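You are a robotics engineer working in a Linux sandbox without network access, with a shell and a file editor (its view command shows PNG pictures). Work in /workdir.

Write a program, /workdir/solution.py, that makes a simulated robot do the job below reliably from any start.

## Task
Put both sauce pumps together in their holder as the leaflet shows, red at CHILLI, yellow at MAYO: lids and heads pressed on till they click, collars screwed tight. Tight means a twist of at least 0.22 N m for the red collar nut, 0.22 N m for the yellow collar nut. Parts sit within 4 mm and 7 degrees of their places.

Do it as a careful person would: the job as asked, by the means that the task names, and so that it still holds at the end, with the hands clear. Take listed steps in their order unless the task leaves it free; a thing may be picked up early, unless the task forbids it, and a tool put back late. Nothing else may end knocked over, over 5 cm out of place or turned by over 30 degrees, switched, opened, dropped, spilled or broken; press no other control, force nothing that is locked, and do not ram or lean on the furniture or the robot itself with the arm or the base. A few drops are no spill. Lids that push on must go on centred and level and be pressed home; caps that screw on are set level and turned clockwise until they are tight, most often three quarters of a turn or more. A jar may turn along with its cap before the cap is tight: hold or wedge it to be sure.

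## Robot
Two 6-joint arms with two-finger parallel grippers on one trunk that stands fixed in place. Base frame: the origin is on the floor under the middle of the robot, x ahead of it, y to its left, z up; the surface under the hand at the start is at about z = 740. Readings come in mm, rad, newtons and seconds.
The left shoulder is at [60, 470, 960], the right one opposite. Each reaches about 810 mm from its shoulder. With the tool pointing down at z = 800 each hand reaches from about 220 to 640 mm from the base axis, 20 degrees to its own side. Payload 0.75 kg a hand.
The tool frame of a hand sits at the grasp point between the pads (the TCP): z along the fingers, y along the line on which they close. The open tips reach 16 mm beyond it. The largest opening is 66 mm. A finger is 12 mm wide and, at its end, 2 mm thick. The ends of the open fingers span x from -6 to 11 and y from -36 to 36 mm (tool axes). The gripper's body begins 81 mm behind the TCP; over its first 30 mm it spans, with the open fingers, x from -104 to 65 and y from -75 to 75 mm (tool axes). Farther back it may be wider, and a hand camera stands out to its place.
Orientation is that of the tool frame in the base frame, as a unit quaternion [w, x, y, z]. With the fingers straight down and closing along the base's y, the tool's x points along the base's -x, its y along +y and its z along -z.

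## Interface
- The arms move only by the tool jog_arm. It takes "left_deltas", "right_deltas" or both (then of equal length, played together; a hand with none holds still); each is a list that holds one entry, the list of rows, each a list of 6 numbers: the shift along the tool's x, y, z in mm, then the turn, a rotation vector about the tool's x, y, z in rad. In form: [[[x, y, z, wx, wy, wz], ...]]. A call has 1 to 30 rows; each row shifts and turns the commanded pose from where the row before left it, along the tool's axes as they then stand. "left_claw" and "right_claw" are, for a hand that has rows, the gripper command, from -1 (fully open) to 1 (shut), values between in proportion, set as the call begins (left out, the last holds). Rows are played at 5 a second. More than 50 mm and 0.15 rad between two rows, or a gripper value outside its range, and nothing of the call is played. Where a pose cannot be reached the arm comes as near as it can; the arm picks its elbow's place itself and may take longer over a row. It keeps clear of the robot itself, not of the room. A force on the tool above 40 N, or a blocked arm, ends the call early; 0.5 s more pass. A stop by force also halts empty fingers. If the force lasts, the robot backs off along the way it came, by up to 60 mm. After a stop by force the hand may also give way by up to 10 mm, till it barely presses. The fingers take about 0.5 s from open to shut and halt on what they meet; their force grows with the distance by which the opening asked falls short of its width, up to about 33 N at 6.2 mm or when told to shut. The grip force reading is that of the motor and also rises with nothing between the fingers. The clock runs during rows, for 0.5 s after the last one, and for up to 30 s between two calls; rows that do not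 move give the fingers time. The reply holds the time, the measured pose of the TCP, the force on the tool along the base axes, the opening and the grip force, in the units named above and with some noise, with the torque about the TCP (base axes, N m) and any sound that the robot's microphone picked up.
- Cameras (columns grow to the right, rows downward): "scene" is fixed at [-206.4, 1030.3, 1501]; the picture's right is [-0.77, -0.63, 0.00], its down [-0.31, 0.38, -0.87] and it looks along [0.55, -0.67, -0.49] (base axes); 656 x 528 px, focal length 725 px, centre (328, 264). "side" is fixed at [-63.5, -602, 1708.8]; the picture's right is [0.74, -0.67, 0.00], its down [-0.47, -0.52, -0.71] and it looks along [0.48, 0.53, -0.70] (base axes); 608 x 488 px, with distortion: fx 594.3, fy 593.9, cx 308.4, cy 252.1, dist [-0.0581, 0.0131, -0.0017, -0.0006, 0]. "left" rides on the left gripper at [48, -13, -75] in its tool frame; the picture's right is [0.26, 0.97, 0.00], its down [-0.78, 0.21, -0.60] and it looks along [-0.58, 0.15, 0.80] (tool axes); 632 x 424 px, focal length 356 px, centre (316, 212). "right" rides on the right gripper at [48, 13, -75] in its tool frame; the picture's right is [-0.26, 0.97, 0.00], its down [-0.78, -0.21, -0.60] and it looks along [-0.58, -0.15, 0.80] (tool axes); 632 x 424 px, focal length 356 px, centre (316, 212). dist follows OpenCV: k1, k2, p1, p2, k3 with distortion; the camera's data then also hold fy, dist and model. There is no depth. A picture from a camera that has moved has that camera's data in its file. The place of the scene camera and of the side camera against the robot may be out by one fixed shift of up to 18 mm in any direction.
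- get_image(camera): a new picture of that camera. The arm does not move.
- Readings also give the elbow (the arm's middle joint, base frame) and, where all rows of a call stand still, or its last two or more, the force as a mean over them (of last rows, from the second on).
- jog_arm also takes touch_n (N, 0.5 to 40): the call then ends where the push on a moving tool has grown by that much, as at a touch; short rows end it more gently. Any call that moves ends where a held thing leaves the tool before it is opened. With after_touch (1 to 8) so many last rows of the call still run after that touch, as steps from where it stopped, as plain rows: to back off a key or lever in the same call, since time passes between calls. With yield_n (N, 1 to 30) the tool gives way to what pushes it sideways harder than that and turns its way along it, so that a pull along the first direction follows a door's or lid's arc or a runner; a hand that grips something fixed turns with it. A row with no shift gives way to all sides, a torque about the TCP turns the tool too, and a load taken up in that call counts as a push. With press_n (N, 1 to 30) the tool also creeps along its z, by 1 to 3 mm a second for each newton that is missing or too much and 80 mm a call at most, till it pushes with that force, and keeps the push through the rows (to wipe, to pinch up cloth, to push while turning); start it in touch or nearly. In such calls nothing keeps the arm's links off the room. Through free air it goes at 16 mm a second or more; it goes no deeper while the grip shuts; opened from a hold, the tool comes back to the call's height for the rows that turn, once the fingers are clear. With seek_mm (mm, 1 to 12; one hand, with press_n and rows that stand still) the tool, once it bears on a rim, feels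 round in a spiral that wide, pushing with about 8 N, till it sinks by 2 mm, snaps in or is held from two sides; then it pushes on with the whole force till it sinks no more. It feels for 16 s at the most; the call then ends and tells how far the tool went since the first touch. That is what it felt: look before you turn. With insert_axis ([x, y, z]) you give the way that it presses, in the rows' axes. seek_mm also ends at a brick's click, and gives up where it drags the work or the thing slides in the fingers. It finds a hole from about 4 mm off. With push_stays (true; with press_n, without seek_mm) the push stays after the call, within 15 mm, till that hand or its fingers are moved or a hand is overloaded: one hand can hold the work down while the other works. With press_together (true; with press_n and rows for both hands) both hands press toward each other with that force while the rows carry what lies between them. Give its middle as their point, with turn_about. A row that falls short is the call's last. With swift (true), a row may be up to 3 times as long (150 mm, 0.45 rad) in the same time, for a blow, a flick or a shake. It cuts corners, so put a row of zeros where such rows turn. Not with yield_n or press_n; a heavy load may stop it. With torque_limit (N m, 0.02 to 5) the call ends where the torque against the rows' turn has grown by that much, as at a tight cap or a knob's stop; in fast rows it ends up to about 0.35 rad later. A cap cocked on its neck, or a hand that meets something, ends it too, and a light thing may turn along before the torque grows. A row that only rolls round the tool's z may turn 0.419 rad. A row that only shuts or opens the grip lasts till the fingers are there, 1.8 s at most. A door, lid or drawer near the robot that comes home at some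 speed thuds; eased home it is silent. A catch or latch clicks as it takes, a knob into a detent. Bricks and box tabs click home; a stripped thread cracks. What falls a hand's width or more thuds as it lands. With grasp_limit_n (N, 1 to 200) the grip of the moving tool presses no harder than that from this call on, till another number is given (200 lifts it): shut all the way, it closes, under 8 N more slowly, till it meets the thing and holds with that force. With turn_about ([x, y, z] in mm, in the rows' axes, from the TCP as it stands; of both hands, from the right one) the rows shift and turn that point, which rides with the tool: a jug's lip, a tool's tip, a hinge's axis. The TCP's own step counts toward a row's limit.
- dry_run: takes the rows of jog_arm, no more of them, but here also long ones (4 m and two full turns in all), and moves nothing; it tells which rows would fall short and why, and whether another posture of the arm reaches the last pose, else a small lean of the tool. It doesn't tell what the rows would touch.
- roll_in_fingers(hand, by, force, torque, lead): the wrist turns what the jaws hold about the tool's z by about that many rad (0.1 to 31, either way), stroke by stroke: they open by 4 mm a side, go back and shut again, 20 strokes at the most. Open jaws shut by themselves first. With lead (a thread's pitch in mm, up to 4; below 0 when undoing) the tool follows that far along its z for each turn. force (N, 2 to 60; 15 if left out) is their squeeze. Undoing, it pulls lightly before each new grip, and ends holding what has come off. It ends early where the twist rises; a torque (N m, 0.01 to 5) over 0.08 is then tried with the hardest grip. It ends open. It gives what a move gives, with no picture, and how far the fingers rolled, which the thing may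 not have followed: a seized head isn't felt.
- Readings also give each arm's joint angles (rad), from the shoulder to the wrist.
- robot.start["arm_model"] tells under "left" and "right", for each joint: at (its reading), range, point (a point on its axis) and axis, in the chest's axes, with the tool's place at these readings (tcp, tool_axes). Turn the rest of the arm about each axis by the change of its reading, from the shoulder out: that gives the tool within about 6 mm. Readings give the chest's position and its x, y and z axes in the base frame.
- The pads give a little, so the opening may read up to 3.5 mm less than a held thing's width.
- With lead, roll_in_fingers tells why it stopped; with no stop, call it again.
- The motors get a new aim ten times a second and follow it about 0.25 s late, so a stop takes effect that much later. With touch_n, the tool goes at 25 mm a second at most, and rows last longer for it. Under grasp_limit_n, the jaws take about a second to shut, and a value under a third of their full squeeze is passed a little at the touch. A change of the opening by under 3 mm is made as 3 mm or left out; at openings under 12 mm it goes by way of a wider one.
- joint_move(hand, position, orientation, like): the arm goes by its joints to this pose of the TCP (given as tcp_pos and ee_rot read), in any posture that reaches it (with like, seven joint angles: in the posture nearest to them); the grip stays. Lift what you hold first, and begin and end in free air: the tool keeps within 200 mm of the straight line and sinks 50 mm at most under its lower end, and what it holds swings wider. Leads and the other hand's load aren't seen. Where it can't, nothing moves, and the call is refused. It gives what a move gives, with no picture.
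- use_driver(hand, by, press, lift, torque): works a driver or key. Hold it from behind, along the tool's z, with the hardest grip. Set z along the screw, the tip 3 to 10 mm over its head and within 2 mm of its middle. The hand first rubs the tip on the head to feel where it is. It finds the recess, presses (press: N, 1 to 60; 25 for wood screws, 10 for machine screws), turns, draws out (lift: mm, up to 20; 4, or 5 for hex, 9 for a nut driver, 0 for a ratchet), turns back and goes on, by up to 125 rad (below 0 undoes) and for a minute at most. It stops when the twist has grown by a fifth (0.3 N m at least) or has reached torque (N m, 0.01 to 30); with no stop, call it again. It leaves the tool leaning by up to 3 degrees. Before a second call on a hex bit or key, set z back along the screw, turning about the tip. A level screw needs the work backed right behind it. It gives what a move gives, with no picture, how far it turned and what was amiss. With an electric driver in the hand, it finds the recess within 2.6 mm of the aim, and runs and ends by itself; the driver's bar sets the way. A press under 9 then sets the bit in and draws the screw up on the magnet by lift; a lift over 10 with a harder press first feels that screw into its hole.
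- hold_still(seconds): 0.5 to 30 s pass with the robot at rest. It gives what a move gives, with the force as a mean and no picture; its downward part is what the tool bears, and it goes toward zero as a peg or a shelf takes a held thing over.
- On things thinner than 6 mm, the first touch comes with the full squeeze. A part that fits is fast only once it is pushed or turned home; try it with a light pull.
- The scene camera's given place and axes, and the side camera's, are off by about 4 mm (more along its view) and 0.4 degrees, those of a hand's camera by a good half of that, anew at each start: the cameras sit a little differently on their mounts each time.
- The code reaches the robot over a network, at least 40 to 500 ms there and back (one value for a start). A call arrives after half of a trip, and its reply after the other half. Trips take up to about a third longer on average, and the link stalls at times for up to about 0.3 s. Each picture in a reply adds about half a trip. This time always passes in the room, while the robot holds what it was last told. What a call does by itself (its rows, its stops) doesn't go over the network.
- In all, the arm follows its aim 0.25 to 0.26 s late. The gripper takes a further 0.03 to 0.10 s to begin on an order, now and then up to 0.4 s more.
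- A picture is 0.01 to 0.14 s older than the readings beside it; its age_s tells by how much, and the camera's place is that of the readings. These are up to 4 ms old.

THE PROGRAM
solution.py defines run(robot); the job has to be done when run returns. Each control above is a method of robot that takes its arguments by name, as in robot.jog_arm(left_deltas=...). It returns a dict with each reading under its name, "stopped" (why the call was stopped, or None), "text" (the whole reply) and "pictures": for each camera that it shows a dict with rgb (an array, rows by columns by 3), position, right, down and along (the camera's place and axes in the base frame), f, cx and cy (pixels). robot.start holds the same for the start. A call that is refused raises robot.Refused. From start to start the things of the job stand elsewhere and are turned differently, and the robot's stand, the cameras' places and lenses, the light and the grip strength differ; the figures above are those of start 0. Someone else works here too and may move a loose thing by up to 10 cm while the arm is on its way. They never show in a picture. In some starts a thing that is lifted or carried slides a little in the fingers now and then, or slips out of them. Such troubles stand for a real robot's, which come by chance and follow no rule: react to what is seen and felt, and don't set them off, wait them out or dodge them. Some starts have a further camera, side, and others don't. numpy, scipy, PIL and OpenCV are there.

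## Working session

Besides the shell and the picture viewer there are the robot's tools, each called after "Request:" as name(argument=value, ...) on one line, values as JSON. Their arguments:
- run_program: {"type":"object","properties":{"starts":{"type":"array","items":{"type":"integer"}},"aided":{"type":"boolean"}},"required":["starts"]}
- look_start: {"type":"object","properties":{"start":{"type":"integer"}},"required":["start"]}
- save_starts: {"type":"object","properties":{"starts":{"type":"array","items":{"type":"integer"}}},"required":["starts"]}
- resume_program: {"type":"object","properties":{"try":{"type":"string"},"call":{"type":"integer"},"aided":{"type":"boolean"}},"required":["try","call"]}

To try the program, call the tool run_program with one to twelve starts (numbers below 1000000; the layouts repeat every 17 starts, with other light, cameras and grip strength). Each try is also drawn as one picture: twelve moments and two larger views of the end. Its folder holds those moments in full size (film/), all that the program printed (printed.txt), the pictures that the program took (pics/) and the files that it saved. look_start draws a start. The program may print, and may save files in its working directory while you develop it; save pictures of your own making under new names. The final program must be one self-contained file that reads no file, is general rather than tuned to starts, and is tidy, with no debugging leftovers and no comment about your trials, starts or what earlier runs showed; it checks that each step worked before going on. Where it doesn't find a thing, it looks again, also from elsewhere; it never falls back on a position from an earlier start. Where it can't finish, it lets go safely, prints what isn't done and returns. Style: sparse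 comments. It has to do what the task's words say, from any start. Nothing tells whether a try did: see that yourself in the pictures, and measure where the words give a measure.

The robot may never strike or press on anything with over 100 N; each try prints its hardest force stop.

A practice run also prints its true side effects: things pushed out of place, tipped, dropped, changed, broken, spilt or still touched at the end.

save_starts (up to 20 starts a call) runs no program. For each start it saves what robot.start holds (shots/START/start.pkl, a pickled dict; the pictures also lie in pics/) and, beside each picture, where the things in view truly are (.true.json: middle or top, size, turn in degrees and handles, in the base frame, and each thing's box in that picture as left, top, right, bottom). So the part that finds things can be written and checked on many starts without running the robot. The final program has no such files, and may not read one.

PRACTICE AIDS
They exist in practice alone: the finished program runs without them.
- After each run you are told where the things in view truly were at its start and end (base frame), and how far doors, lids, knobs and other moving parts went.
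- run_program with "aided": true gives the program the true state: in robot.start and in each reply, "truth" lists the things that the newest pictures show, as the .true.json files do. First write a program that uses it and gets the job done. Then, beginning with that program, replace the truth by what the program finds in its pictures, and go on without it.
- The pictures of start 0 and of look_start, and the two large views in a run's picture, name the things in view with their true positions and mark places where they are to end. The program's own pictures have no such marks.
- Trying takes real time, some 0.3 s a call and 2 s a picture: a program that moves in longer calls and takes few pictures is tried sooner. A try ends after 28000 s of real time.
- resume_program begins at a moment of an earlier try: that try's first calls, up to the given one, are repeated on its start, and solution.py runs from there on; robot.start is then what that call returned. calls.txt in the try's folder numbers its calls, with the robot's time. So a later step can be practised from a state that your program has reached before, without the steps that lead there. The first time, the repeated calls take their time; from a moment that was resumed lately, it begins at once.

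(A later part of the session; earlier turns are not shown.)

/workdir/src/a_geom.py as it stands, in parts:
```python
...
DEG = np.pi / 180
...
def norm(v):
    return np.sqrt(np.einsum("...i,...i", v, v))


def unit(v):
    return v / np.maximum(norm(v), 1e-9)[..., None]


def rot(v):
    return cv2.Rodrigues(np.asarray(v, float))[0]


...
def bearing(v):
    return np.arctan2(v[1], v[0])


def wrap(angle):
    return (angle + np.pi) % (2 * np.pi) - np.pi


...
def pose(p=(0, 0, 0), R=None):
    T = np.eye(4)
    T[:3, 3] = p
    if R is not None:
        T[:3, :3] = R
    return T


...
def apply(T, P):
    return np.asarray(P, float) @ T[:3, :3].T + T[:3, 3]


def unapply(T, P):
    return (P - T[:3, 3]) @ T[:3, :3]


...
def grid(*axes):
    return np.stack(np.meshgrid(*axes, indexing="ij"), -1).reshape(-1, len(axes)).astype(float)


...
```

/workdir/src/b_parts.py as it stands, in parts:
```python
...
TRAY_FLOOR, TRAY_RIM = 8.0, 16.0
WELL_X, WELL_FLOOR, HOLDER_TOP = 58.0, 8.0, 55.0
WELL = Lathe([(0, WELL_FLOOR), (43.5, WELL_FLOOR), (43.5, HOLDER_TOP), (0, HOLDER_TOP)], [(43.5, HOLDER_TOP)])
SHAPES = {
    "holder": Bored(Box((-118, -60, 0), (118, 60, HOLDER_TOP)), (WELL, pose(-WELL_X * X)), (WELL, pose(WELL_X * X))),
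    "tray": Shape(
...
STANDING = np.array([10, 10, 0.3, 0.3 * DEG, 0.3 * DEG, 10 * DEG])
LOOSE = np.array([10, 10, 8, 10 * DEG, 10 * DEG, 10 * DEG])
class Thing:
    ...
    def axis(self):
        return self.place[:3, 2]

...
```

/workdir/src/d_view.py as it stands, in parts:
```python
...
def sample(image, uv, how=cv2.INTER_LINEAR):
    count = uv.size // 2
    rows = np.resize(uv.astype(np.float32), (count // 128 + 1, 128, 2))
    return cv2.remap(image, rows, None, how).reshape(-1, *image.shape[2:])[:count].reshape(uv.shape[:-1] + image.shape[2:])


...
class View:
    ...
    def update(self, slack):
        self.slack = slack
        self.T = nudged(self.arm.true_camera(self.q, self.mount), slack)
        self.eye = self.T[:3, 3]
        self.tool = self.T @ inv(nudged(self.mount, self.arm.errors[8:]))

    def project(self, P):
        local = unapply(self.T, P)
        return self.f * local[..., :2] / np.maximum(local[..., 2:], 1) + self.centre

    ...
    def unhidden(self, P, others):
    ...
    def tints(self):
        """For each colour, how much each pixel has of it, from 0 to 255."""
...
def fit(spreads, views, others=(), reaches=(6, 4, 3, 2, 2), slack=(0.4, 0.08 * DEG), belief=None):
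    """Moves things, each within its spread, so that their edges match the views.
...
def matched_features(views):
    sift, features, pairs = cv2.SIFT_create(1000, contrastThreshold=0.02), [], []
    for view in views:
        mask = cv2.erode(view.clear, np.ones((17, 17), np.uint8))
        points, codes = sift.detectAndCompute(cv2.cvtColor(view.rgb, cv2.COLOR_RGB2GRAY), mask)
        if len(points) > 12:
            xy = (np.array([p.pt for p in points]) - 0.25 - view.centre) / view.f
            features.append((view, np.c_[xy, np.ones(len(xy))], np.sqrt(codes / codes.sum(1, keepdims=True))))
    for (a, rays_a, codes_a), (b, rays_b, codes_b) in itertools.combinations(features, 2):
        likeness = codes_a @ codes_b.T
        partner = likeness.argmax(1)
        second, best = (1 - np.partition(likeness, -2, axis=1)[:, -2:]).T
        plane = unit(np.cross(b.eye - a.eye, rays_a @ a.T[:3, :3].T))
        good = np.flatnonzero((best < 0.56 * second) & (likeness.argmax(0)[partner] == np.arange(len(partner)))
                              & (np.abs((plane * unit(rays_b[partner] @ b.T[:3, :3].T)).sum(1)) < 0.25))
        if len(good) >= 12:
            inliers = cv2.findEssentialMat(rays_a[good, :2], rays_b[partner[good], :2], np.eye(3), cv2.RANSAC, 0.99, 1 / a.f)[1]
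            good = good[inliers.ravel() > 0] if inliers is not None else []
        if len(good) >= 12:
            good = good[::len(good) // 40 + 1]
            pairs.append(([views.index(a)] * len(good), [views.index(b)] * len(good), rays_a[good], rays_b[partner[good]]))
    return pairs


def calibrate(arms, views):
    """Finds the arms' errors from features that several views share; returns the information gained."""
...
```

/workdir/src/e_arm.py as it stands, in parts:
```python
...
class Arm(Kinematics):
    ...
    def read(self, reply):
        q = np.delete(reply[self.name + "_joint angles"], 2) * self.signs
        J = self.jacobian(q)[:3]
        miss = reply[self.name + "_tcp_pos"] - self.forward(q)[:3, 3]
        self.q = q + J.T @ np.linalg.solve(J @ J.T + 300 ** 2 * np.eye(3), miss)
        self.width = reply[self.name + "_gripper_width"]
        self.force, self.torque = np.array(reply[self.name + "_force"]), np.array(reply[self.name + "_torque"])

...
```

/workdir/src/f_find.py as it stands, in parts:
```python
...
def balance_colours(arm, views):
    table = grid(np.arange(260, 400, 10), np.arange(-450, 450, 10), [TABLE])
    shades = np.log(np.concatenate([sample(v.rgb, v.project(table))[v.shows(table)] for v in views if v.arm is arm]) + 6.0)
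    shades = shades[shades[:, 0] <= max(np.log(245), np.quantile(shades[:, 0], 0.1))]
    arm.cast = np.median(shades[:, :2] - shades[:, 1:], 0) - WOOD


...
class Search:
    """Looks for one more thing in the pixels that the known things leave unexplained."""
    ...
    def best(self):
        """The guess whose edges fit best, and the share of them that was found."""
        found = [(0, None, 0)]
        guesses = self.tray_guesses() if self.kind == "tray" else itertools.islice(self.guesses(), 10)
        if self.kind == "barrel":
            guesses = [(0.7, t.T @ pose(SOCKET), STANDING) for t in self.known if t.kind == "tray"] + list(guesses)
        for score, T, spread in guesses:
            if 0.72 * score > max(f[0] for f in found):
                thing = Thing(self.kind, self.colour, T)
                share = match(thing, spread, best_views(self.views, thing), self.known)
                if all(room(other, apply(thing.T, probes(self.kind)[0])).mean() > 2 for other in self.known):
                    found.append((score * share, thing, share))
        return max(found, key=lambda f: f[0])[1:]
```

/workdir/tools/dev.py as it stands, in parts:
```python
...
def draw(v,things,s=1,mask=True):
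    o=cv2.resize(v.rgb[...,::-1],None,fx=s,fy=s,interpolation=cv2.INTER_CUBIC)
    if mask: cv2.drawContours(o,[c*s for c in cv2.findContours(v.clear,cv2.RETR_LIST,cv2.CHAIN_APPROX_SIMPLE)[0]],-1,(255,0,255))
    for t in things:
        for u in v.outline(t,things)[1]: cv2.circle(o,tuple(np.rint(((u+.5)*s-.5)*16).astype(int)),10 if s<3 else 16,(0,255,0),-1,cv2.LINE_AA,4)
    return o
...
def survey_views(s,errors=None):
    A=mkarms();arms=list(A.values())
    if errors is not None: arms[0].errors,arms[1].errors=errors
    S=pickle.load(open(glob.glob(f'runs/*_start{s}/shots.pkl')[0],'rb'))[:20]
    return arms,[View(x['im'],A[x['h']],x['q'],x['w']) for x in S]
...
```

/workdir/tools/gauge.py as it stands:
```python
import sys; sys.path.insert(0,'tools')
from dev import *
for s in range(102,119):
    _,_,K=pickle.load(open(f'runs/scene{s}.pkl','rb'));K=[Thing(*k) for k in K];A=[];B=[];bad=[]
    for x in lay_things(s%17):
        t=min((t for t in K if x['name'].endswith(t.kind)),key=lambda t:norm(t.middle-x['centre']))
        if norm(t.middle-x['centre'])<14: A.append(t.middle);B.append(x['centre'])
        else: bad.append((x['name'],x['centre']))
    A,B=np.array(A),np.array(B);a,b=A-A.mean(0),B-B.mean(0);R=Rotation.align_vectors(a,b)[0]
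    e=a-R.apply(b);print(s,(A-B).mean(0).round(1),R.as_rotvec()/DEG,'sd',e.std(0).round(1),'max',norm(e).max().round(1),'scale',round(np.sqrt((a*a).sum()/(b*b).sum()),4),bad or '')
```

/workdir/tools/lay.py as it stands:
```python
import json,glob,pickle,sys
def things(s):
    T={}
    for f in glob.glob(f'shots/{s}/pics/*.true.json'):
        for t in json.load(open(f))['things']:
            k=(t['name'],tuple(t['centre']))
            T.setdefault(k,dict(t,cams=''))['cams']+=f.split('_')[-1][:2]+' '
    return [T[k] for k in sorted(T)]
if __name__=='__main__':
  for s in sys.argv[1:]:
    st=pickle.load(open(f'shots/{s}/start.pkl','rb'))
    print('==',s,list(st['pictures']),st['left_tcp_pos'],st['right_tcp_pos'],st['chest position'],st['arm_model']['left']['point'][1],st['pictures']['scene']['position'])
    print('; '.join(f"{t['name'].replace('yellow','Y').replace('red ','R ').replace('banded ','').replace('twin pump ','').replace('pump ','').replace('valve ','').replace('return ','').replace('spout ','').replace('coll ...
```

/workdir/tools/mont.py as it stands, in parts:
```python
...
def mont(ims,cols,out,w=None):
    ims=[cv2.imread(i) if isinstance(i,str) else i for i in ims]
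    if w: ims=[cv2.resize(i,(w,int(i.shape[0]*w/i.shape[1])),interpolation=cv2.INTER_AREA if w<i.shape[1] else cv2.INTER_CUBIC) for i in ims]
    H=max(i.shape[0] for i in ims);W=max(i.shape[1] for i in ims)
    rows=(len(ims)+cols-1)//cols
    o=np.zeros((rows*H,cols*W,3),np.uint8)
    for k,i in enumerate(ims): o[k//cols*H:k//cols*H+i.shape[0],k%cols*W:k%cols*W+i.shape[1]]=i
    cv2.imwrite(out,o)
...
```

```bash
cd /workdir && cat >> src/f_find.py <<'P'


def label_evidence(T, views, others):
    """How well the two labels show where they would be with the holder at this pose."""
    seen = [[0.25]]
    for colour, x in WELLS.items():
        P = apply(T, grid(x + np.arange(-24, 25, 8), [-60], [22, 28, 34]))
        for view in views:
            if unit(unapply(T, view.eye) + 60 * Y)[1] < -0.15:
                seen.append(sample(view.tints[colour], view.project(P))[view.unhidden(P, others)] / 255)
    return np.concatenate(seen).mean()


def recognise(arms, views):
    """Calibrates the arms and finds the things, the large ones first."""
    information = calibrate(arms, views)
    for arm in arms:
        balance_colours(arm, views)
    things = []
    for group in ([("tray", "blue")] * 2 + [("leaflet", "grey"), ("holder", "grey")],
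                  itertools.product(("jar", "lid", "nut", "head", "plunger"), WELLS),
                  itertools.product(("barrel", "spring", "ball"), ("grey", "grey"))):
        for kind, colour in group:
            thing = Search(views, things, kind, colour).best()
            things += [thing] if thing else []
        spreads = {t: STANDING if t.axis[2] > 0.99 and t.kind not in ("head", "lid") else LOOSE / 3 for t in things}
        fit(spreads, views, reaches=(8, 6, 4, 3, 2), slack=(0.25, 0.05 * DEG), belief=(arms, information / 3))
        for view in views:
            view.update(np.zeros(6))
    for holder in (t for t in things if t.kind == "holder"):
        others = [t for t in things if t is not holder]
        holder.T = max(holder.T, holder.T @ pose(R=rot(np.pi * Z)), key=lambda T: label_evidence(T, views, others))
    return things
P
python3 - <<'P'
s=open('src/f_find.py').read()
s=s.replace('''        """The guess whose edges fit best, and the share of them that was found."""
        found = [(0, None, 0)]''','''        """The guess that its colour and edges bear out best, if any."""
        found = [(0.05, None)]''')
s=s.replace('''                    found.append((score * share, thing, share))
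        return max(found, key=lambda f: f[0])[1:]''','''                    found.append((score * share, thing))
                    thing.note = found
        return max(found, key=lambda f: f[0])[1]''')
open('src/f_find.py','w').write(s)
s=open('src/b_parts.py').read()
s=s.replace("WELL_X, WELL_FLOOR, HOLDER_TOP = 58.0, 8.0, 55.0",'WELLS, WELL_FLOOR, HOLDER_TOP = {"red": -58.0, "yellow": 58.0}, 8.0, 55.0').replace("(WELL, pose(-WELL_X * X)), (WELL, pose(WELL_X * X))","*[(WELL, pose(x * X)) for x in WELLS.values()]")
open('src/b_parts.py','w').write(s)
s=open('src/d_view.py').read()
s=s.replace("sift.detectAndCompute(cv2.cvtColor(view.rgb, cv2.COLOR_RGB2GRAY), mask)","sift.detectAndCompute(cv2.createCLAHE(2.5, (4, 3)).apply(cv2.cvtColor(view.rgb, cv2.COLOR_RGB2GRAY)), mask)")
open('src/d_view.py','w').write(s)
P
cat > tools/det.py <<'P'
import sys; sys.path.insert(0,'tools')
from dev import *
for s in map(int,sys.argv[1:]):
    arms,V=survey_views(s);TR=lay_things(s%17);t0=time.process_time()
    K=recognise(arms,V)
    err=lambda t:min([norm(t.middle-x['centre']) for x in TR if x['name'].endswith(t.kind) and (t.colour=='grey' or x['name'].startswith(t.colour))]+[999])
    H=K[3];yaw=[x['yaw'] for x in TR if 'holder' in x['name']][0];O=K[:3]+K[4:]
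    print('==',s,f'{time.process_time()-t0:.0f}s',len(K),len(matched_features(V)),f'yaw {wrap(bearing(H.T[:3,0])-yaw*DEG)/DEG:.1f}',np.round([label_evidence(T,V,O) for T in (H.T,H.T@pose(R=rot(np.pi*Z)))],2),
      ' '.join(t.kind+str(np.round(sorted(-f[0] for f in t.note)[:3],2)*-1)+'!!!'*int(13<err(t)<999) for t in K if 13<err(t)<999 or max(f[0] for f in t.note)<.3),flush=True)
    mont([draw(V[i],K,1,0)[::-1,::-1] for i in (1,8,9,12,18,19)],3,f'view/d{s}.png')
    pickle.dump(([a.errors for a in arms],[a.cast for a in arms],[(t.kind,t.colour,t.T) for t in K]),open(f'runs/scene{s}.pkl','wb'))
P
python3 tools/det.py 102 103 104 105 106 107 108 109 110 > /tmp/a.txt & python3 tools/det.py 111 112 113 114 115 116 117 118 > /tmp/b.txt; wait; cat /tmp/a.txt /tmp/b.txt; python3 tools/gauge.py | cut -d']' -f3-
```

```text
== 102 27s 20 27 yaw -0.8 [0.84 0.  ] leaflet[0.24 0.24 0.22] plunger[0.26 0.05]
== 103 26s 20 22 yaw 0.5 [0.25 0.  ] leaflet[0.28 0.05] ball[0.17 0.15 0.12]
== 104 27s 20 33 yaw 0.3 [0.88 0.  ] leaflet[0.18 0.17 0.17] lid[0.29 0.27 0.25] head[0.3  0.25 0.25] ball[0.25 0.12 0.12]
== 105 29s 20 37 yaw -0.5 [0.89 0.  ] leaflet[0.17 0.17 0.16] lid[0.29 0.26 0.25] plunger[0.29 0.05] ball[0.26 0.22 0.15] ball[0.22 0.15 0.1 ]
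== 106 31s 20 22 yaw 0.3 [0.9  0.25] leaflet[0.18 0.17 0.16] jar[0.19 0.13 0.08] lid[0.25 0.22 0.2 ] nut[0.25 0.05] head[0.22 0.19 0.17] ball[0.29 0.11 0.05]
== 107 30s 20 27 yaw -0.2 [0.89 0.25] leaflet[0.19 0.17 0.17] nut[0.25 0.05] ball[0.29 0.24 0.11] ball[0.24 0.11 0.07]
== 108 28s 20 33 yaw -0.5 [0.71 0.  ] leaflet[0.15 0.15 0.15] plunger[0.29 0.05]
== 109 31s 20 28 yaw -0.0 [0.96 0.  ] leaflet[0.15 0.13 0.05] head[0.27 0.26 0.22] plunger[0.27 0.05] spring[0.27 0.05] ball[0.26 0.14 0.13]
== 110 36s 20 32 yaw -0.2 [0.91 0.  ] spring[0.29 0.05] spring[0.29 0.05] ball[0.28 0.22 0.17] ball[0.22 0.17 0.15]
== 111 27s 20 34 yaw 0.5 [0.89 0.25] leaflet[0.21 0.2  0.19] lid[0.3  0.05] ball[0.26 0.15 0.14]
== 112 27s 20 28 yaw 0.5 [0.84 0.01] ball[0.3  0.19 0.05] ball[0.19 0.1  0.08]
== 113 26s 20 19 yaw -0.8 [0.9  0.01] leaflet[0.26 0.25 0.2 ]
== 114 29s 20 33 yaw -0.3 [0.88 0.25] leaflet[0.19 0.19 0.18] jar[0.28 0.07 0.07] nut[0.24 0.05] head[0.28 0.19 0.19] spring[0.26 0.05] ball[0.19 0.11 0.08]
== 115 32s 20 33 yaw -0.3 [0.89 0.25] leaflet[0.14 0.13 0.13] jar[0.3  0.06 0.06] head[0.24 0.17 0.15] plunger[0.22 0.05] ball[0.2  0.19 0.08]
== 116 29s 20 31 yaw 0.1 [0.77 0.  ] plunger[0.29 0.05] ball[0.24 0.14 0.11]
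== 117 29s 20 19 yaw -0.6 [0.9  0.25] leaflet[0.2  0.17 0.14] spring[0.26 0.23 0.16]
== 118 28s 20 28 yaw 0.6 [0.94 0.  ] leaflet[0.25 0.23 0.23] jar[0.29 0.09 0.07] lid[0.29 0.26 0.25]
 sd [0.6 0.6 0.3] max 1.5 scale 1.0017 
 sd [1.  0.8 0.3] max 3.7 scale 1.001 
 sd [0.6 1.  0.3] max 2.2 scale 1.0025 
 sd [0.6 0.7 0.4] max 1.8 scale 1.0006 
 sd [0.4 0.4 0.7] max 1.7 scale 0.9993 
 sd [0.6 0.4 0.3] max 1.3 scale 1.0008 
 sd [0.4 0.4 0.3] max 1.0 scale 1.0008 
 sd [0.3 0.4 0.7] max 1.7 scale 1.0007 
 sd [0.7 0.6 0.4] max 1.7 scale 1.0014 
 sd [0.9 0.8 0.4] max 3.1 scale 1.001 
 sd [0.9 1.3 0.4] max 4.6 scale 1.0033 
 sd [0.5 0.7 0.3] max 1.6 scale 1.0019 
 sd [0.5 1.1 0.5] max 4.2 scale 1.0014 
 sd [0.7 1.  0.5] max 3.0 scale 0.999 
 sd [1.1 0.7 0.4] max 4.6 scale 0.9988 
 sd [0.7 1.3 0.5] max 2.1 scale 1.0039 
 sd [0.6 0.3 0.3] max 1.5 scale 1.0005 
```

```bash
cd /workdir && ls -la . src exp tools && cat tools/build.sh
```

```text
.:
total 84
drwxr-xr-x 11 agent agent  4096 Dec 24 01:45 .
drwxr-xr-x 22 root  root   4096 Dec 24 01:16 ..
drwxr-xr-x  2 agent agent  4096 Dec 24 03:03 __pycache__
drwxr-xr-x  2 agent agent  4096 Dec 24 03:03 exp
drwxr-xr-x  2 agent agent  4096 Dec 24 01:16 pics
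drwxr-xr-x 44 agent agent  4096 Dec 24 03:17 runs
drwxr-xr-x 39 agent agent  4096 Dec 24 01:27 shots
-rw-r--r--  1 agent agent 36293 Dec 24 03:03 solution.py
drwxr-xr-x  2 agent agent  4096 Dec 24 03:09 src
drwxr-xr-x  3 agent agent  4096 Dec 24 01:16 start0
drwxr-xr-x  2 agent agent  4096 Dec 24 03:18 tools
drwxr-xr-x  2 agent agent  4096 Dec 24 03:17 view

exp:
total 60
drwxr-xr-x  2 agent agent 4096 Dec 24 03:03 .
drwxr-xr-x 11 agent agent 4096 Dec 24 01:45 ..
-rw-r--r--  1 agent agent 1088 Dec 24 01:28 calib.py
-rw-r--r--  1 agent agent 2238 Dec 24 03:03 common.py
-rw-r--r--  1 agent agent 1816 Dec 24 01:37 fric.py
-rw-r--r--  1 agent agent  656 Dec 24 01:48 ident.py
-rw-r--r--  1 agent agent 2117 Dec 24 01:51 p1.py
-rw-r--r--  1 agent agent 2198 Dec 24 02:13 p2.py
-rw-r--r--  1 agent agent  560 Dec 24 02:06 p3.py
-rw-r--r--  1 agent agent 1238 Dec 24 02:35 p4.py
-rw-r--r--  1 agent agent 1674 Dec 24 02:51 p5.py
-rw-r--r--  1 agent agent 1202 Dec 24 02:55 p6.py
-rw-r--r--  1 agent agent 1795 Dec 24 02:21 pp.py
-rw-r--r--  1 agent agent 1173 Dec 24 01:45 settle.py
-rw-r--r--  1 agent agent 1039 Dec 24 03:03 survey.py

src:
total 68
drwxr-xr-x  2 agent agent  4096 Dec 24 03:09 .
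drwxr-xr-x 11 agent agent  4096 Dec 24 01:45 ..
-rw-r--r--  1 agent agent  8810 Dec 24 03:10 a_geom.py
-rw-r--r--  1 agent agent  3414 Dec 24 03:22 b_parts.py
-rw-r--r--  1 agent agent  3265 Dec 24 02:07 c_kin.py
-rw-r--r--  1 agent agent 14068 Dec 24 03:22 d_view.py
-rw-r--r--  1 agent agent  6716 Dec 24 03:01 e_arm.py
-rw-r--r--  1 agent agent  9216 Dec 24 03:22 f_find.py
-rw-r--r--  1 agent agent  1575 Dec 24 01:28 kin0.py

tools:
total 76
drwxr-xr-x  2 agent agent 4096 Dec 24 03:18 .
drwxr-xr-x 11 agent agent 4096 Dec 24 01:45 ..
-rw-r--r--  1 agent agent 2139 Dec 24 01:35 ba.py
-rw-r--r--  1 agent agent 1253 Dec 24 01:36 ba2.py
-rwxr-xr-x  1 agent agent  155 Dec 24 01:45 build.sh
-rw-r--r--  1 agent agent 1092 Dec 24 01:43 cal.py
-rw-r--r--  1 agent agent  859 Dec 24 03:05 cal2.py
-rw-r--r--  1 agent agent 1949 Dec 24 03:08 col.py
-rw-r--r--  1 agent agent  621 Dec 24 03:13 crops.py
-rw-r--r--  1 agent agent 1021 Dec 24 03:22 det.py
-rw-r--r--  1 agent agent 1128 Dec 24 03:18 det1.py
-rw-r--r--  1 agent agent 2540 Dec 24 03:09 dev.py
-rw-r--r--  1 agent agent  717 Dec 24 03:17 gauge.py
-rwxr-xr-x  1 agent agent  384 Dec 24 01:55 last.sh
-rw-r--r--  1 agent agent 1045 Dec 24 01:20 lay.py
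-rw-r--r--  1 agent agent  628 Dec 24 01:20 mont.py
-rw-r--r--  1 agent agent 1917 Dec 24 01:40 prof.py
-rw-r--r--  1 agent agent 2524 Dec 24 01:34 sfm.py
-rw-r--r--  1 agent agent 1960 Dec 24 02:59 survey_opt.py
#!/bin/bash
cd /workdir; cat src/[a-y]_*.py > solution.py
if [ -n "$1" ]; then cat exp/common.py "$@" >> solution.py; fi
python3 -m py_compile solution.py
```

```bash
cd /workdir && cat src/a_geom.py src/b_parts.py
```

```text
"""Assembles the twin sauce pump with two arms, guided by the hand cameras. Units: mm, rad, N."""
import os

os.environ.setdefault("OPENBLAS_NUM_THREADS", "1")

import functools
import itertools

import cv2
import numpy as np
from scipy import ndimage
from scipy.spatial.transform import Rotation

cv2.setNumThreads(1)

DEG = np.pi / 180
X, Y, Z = np.eye(3)
TABLE = 740.0


# ---------------------------------------------------------------- geometry

def norm(v):
    return np.sqrt(np.einsum("...i,...i", v, v))


def unit(v):
    return v / np.maximum(norm(v), 1e-9)[..., None]


def rot(v):
    return cv2.Rodrigues(np.asarray(v, float))[0]


def yaws(degrees):
    return np.array([rot(angle * DEG * Z) for angle in degrees])


def rotvec(R):
    return Rotation.from_matrix(R).as_rotvec()


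def heading(angle):
    return np.stack([np.cos(angle), np.sin(angle), np.zeros_like(angle, float)], -1)


def bearing(v):
    return np.arctan2(v[1], v[0])


def wrap(angle):
    return (angle + np.pi) % (2 * np.pi) - np.pi


def angle_between(a, b):
    return np.arccos(np.clip(unit(a) @ unit(b), -1, 1))


def swing(a, b):
    """The smallest rotation that takes direction a to direction b."""
    return rot(unit(np.cross(a, b + 1e-7 * X)) * angle_between(a, b))


def pose(p=(0, 0, 0), R=None):
    T = np.eye(4)
    T[:3, 3] = p
    if R is not None:
        T[:3, :3] = R
    return T


def inv(T):
    return pose(-T[:3, :3].T @ T[:3, 3], T[:3, :3].T)


def apply(T, P):
    return np.asarray(P, float) @ T[:3, :3].T + T[:3, 3]


def unapply(T, P):
    return (P - T[:3, 3]) @ T[:3, :3]


def shifted(T, v):
    return pose(T[:3, 3] + v, T[:3, :3])


def turned(T, R, about):
    return pose(about + R @ (T[:3, 3] - about), R @ T[:3, :3])


def nudged(T, d):
    return pose(T[:3, 3] + d[:3], rot(d[3:]) @ T[:3, :3])


def offset(T, origin):
    return np.r_[T[:3, 3] - origin[:3, 3], rotvec(T[:3, :3] @ origin[:3, :3].T)]


def grid(*axes):
    return np.stack(np.meshgrid(*axes, indexing="ij"), -1).reshape(-1, len(axes)).astype(float)


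def line_points(a, b, step):
    n = max(1, int(norm(b - a) / step))
    return a + np.outer((np.arange(n) + 0.5) / n, b - a), np.tile(unit(b - a), (n, 1))


def circle_points(r, z, step):
    angle = np.linspace(0, 2 * np.pi, max(12, int(2 * np.pi * r / step)), endpoint=False)
    return r * heading(angle) + z * Z, heading(angle + np.pi / 2)


def joined(pairs):
    return tuple(np.concatenate(column) for column in zip(*pairs))


class Lathe:
    """A solid of revolution about z; the (r, z) profile runs anticlockwise."""

    def __init__(self, profile, rims=None):
        self.profile = np.array(profile, float)
        self.a, self.b = self.profile, np.roll(self.profile, -1, 0)
        if rims is None:
            out = self.b - self.a
            into = np.roll(out, 1, 0)
            convex = into[:, 0] * out[:, 1] - into[:, 1] * out[:, 0] >= 0
            rims = self.a[convex & (self.a[:, 0] > 0)]
        self.rims = rims
        self.radius, self.top = self.profile.max(0)
        self.foot = self.profile[:, 1].min()
        solid = np.zeros((int(4 * (self.top - self.foot + 40)), int(4 * (self.radius + 20))), np.uint8)
        cv2.fillPoly(solid, [np.rint(4 * (self.profile + [0, 20 - self.foot])).astype(np.int32)], 1)
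        self.field = (cv2.distanceTransform(1 - solid, cv2.DIST_L2, 5) - cv2.distanceTransform(solid, cv2.DIST_L2, 5)) / 4
        self.hull = np.concatenate([circle_points(r, z, 12)[0] for r, z in rims])

    def edges(self, eye, step):
        found = [circle_points(r, z, step) for r, z in self.rims]
        for (r0, z0), (r1, z1) in zip(self.a, self.b):
            if z1 - z0 > 2:
                c = (r0 + (r1 - r0) * (eye[2] - z0) / (z1 - z0)) / max(norm(eye[:2]), 1e-6)
                for side in (-1, 1) if abs(c) < 1 else ():
                    out = heading(bearing(eye) + side * np.arccos(c))
                    found.append(line_points(r0 * out + z0 * Z, r1 * out + z1 * Z, step))
        return joined(found)

    def hit(self, eye, rays):
        (r0, z0), (r1, z1) = self.a.T, self.b.T
        flat = z0 == z1
        slope = (r1 - r0) / np.where(flat, 1, z1 - z0)
        dz = rays[:, 2:] + 1e-12
        rr, er, ee = (rays[:, :2] ** 2).sum(1, keepdims=True), rays[:, :2] @ eye[:2, None], eye[:2] @ eye[:2]
        t = (z0 - eye[2]) / dz
        r = np.sqrt(np.maximum(rr * t * t + 2 * er * t + ee, 0))
        first = np.where(flat & ((r - r0) * (r - r1) <= 0) & (t > 0), t, np.inf)
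        k = r0 + slope * (eye[2] - z0)
        a, b, c = rr - (slope * dz) ** 2 + 1e-12, er - k * slope * dz, ee - k * k
        disc = b * b - a * c
        for side in (-1, 1):
            t = (-b + side * np.sqrt(np.abs(disc))) / a
            z = eye[2] + t * dz
            first = np.minimum(first, np.where(~flat & (disc > 0) & ((z - z0) * (z - z1) <= 0) & (t > 0), t, np.inf))
        return first.min(1)

    def distance(self, P):
        r, z = np.hypot(P[..., 0], P[..., 1]), P[..., 2]
        far = np.hypot(np.maximum(r - self.radius, 0), z - np.clip(z, self.foot, self.top))
        i = np.clip(4 * (z + 20 - self.foot) + 0.5, 0, self.field.shape[0] - 1).astype(int)
        j = np.clip(4 * r + 0.5, 0, self.field.shape[1] - 1).astype(int)
        return np.where(far < 19, self.field[i, j], far)


class Box:
    def __init__(self, low, high):
        self.low, self.high = np.array(low, float), np.array(high, float)
        self.corners = grid(*zip(low, high))
        self.sides = [(a, b) for a, b in itertools.combinations(self.corners, 2) if (a != b).sum() == 1]
        self.hull = np.r_[self.corners, self.edges(None, 40)[0]]

    def edges(self, eye, step):
        return joined([line_points(a, b, step) for a, b in self.sides])

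    def hit(self, eye, rays):
        a, b = (self.low - eye) / (rays + 1e-12), (self.high - eye) / (rays + 1e-12)
        enter, leave = np.minimum(a, b).max(1), np.maximum(a, b).min(1)
        return np.where((enter < leave) & (enter > 0), enter, np.inf)

    def distance(self, P):
        d = np.maximum(self.low - P, P - self.high)
        return norm(np.maximum(d, 0)) + np.minimum(d.max(-1), 0)


class Sphere:
    def __init__(self, radius):
        self.radius = radius
        self.hull = radius * unit(grid(*[(-1, 0, 1)] * 3))

    def edges(self, eye, step):
        z = self.radius ** 2 / norm(eye)
        R = swing(Z, unit(eye))
        return tuple(v @ R.T for v in circle_points(np.sqrt(self.radius ** 2 - z * z), z, step))

    def hit(self, eye, rays):
        b = rays @ eye
        disc = b * b - eye @ eye + self.radius ** 2
        return np.where((disc > 0) & (b < 0), -b - np.sqrt(np.abs(disc)), np.inf)

    def distance(self, P):
        return norm(P) - self.radius


class Shape:
    """A union of solids, each at its own pose."""

    def __init__(self, *solids):
        self.solids = [s if isinstance(s, tuple) else (s, pose()) for s in solids]
        self.hull = np.concatenate([apply(T, s.hull) for s, T in self.solids])
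        self.low, self.high = self.hull.min(0), self.hull.max(0)
        self.middle, self.reach = (self.low + self.high) / 2, norm(self.high - self.low) / 2

    def edges(self, eye, step):
        found = []
        for solid, T in self.solids:
            P, D = solid.edges(unapply(T, eye), step)
            found.append((apply(T, P), D @ T[:3, :3].T))
        P, D = joined(found)
        seen = self.hit(eye, unit(P - eye)) > norm(P - eye) - 1.0
        return P[seen], D[seen]

    def hit(self, eye, rays):
        return np.min([s.hit(unapply(T, eye), rays @ T[:3, :3]) for s, T in self.solids], 0)

    def distance(self, P):
        return np.min([s.distance(unapply(T, P)) for s, T in self.solids], 0)


class Bored(Shape):
    """The first solid with the others cut out of its top."""

    def hit(self, eye, rays):
        t = self.solids[0][0].hit(eye, rays)
        P = eye + np.minimum(t, 1e4)[:, None] * rays
        for well, T in self.solids[1:]:
            local = unapply(T, P)
            r, down = local[:, :2], np.minimum(rays[:, 2], -1e-9)
            a, b = (rays[:, :2] ** 2).sum(1) + 1e-12, (r * rays[:, :2]).sum(1)
            wall = (-b + np.sqrt(np.abs(b * b - a * ((r * r).sum(1) - well.radius ** 2)))) / a
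            inside = (norm(r) < well.radius) & (local[:, 2] > well.top - 0.01)
            t = np.where(inside, t + np.minimum(wall, (well.foot - well.top) / down), t)
        return t

    def distance(self, P):
        d = self.solids[0][0].distance(P)
        for well, T in self.solids[1:]:
            local = unapply(T, P)
            d = np.maximum(d, np.minimum(well.radius - norm(local[..., :2]), local[..., 2] - well.foot))
        return d


def tube(inner, outer, foot, top):
    return Lathe([(inner, foot), (outer, foot), (outer, top), (inner, top)])


# ---------------------------------------------------------------- the things of the job

TRAY_FLOOR, TRAY_RIM = 8.0, 16.0
WELLS, WELL_FLOOR, HOLDER_TOP = {"red": -58.0, "yellow": 58.0}, 8.0, 55.0
WELL = Lathe([(0, WELL_FLOOR), (43.5, WELL_FLOOR), (43.5, HOLDER_TOP), (0, HOLDER_TOP)], [(43.5, HOLDER_TOP)])
SHAPES = {
    "holder": Bored(Box((-118, -60, 0), (118, 60, HOLDER_TOP)), *[(WELL, pose(x * X)) for x in WELLS.values()]),
    "tray": Shape(
        Box((-155, -115, 0), (155, 115, TRAY_FLOOR)),
        Box((-156, -116, 0), (-153, 116, TRAY_RIM)), Box((153, -116, 0), (156, 116, TRAY_RIM)),
        Box((-156, -116, 0), (156, -113, TRAY_RIM)), Box((-156, 113, 0), (156, 116, TRAY_RIM)),
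        (tube(6.5, 11, 8, 48), pose(70 * Y)), tube(11.5, 16, 8, 13),
        (tube(0, 6.5, 8, 20), pose(-70 * Y)), (tube(4.5, 9, 8, 18), pose((-100, 8, 0)))),
    "leaflet": Shape(Box((0, -210, 0), (222, 210, 4)), (Box((0, -210, 0), (3, 210, 297)), pose(4 * Z, rot(30 * DEG * Y)))),
    "jar": Shape(Lathe([(0, 0), (42, 0), (42, 110), (38.5, 110), (38.5, 4), (0, 4)],
                       [(42, 0), (42, 54), (42, 99), (42, 110), (38.5, 110)])),
    "lid": Shape(Lathe([(16, 0), (37.5, 0), (37.5, 8), (44, 8), (44, 12), (20, 12), (20, 28), (16, 28)])),
    "barrel": Shape(Lathe([(0, 0), (6, 0), (6, 50), (15, 60), (15, 121), (19.5, 121), (19.5, 129), (12, 129), (12, 62), (0, 62)],
                          [(6, 0), (19.5, 121), (19.5, 129), (12, 129)])),
    "ball": Shape((Sphere(7), pose(7 * Z))),
    "spring": Shape(tube(0, 10.5, 0, 48)),
    "plunger": Shape(Lathe([(0, 0), (11, 0), (11, 12), (6, 12), (6, 75), (5, 76), (0, 76)], [(11, 0), (11, 12), (5.3, 75.8)])),
    "nut": Shape(Lathe([(21, 0), (26, 0), (26, 23), (7, 23), (7, 18), (21, 18)])),
    "head": Shape(Lathe([(6, 0), (16, 0), (16, 22), (18, 22), (18, 26), (17, 27), (0, 27), (0, 14), (6, 14)],
                        [(6, 0), (16, 0), (18, 22), (17.4, 26.7)]),
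                  (tube(0, 4.5, 16, 47), pose((0, 0, 17), rot(90 * DEG * X))),
                  (tube(0, 4.5, 0, 10), pose((0, -47, 17), rot(135 * DEG * X)))),
}
SOCKET = np.array([0, 70, TRAY_FLOOR])
STANDING = np.array([10, 10, 0.3, 0.3 * DEG, 0.3 * DEG, 10 * DEG])
LOOSE = np.array([10, 10, 8, 10 * DEG, 10 * DEG, 10 * DEG])


class Thing:
    """T is its pose in the base frame, or in the tool frame while a hand holds it."""

    def __init__(self, kind, colour, T):
        self.kind, self.colour, self.T = kind, colour, T
        self.shape = SHAPES[kind]
        self.hand = None

    def __str__(self):
        return f"{self.colour} {self.kind}" if self.colour in ("red", "yellow") else self.kind

    @property
    def place(self):
        return self.T if self.hand is None else self.hand.tool @ self.T

    @property
    def middle(self):
        return apply(self.place, self.shape.middle)

    @property
    def axis(self):
        return self.place[:3, 2]

    def at(self, height):
        return apply(self.place, height * Z)

    def freedoms(self, spread, about=None):
        """Pose changes by the spread along each axis and round each axis through a point, the middle if none is given."""
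        lever = self.T[:3, 3] - (apply(self.T, self.shape.middle) if about is None else about)
        changes = np.diag(spread).astype(float)
        changes[3:, :3] = np.cross(changes[3:, 3:], lever)
        return changes[np.abs(spread) > [0.5] * 3 + [DEG] * 3]
```

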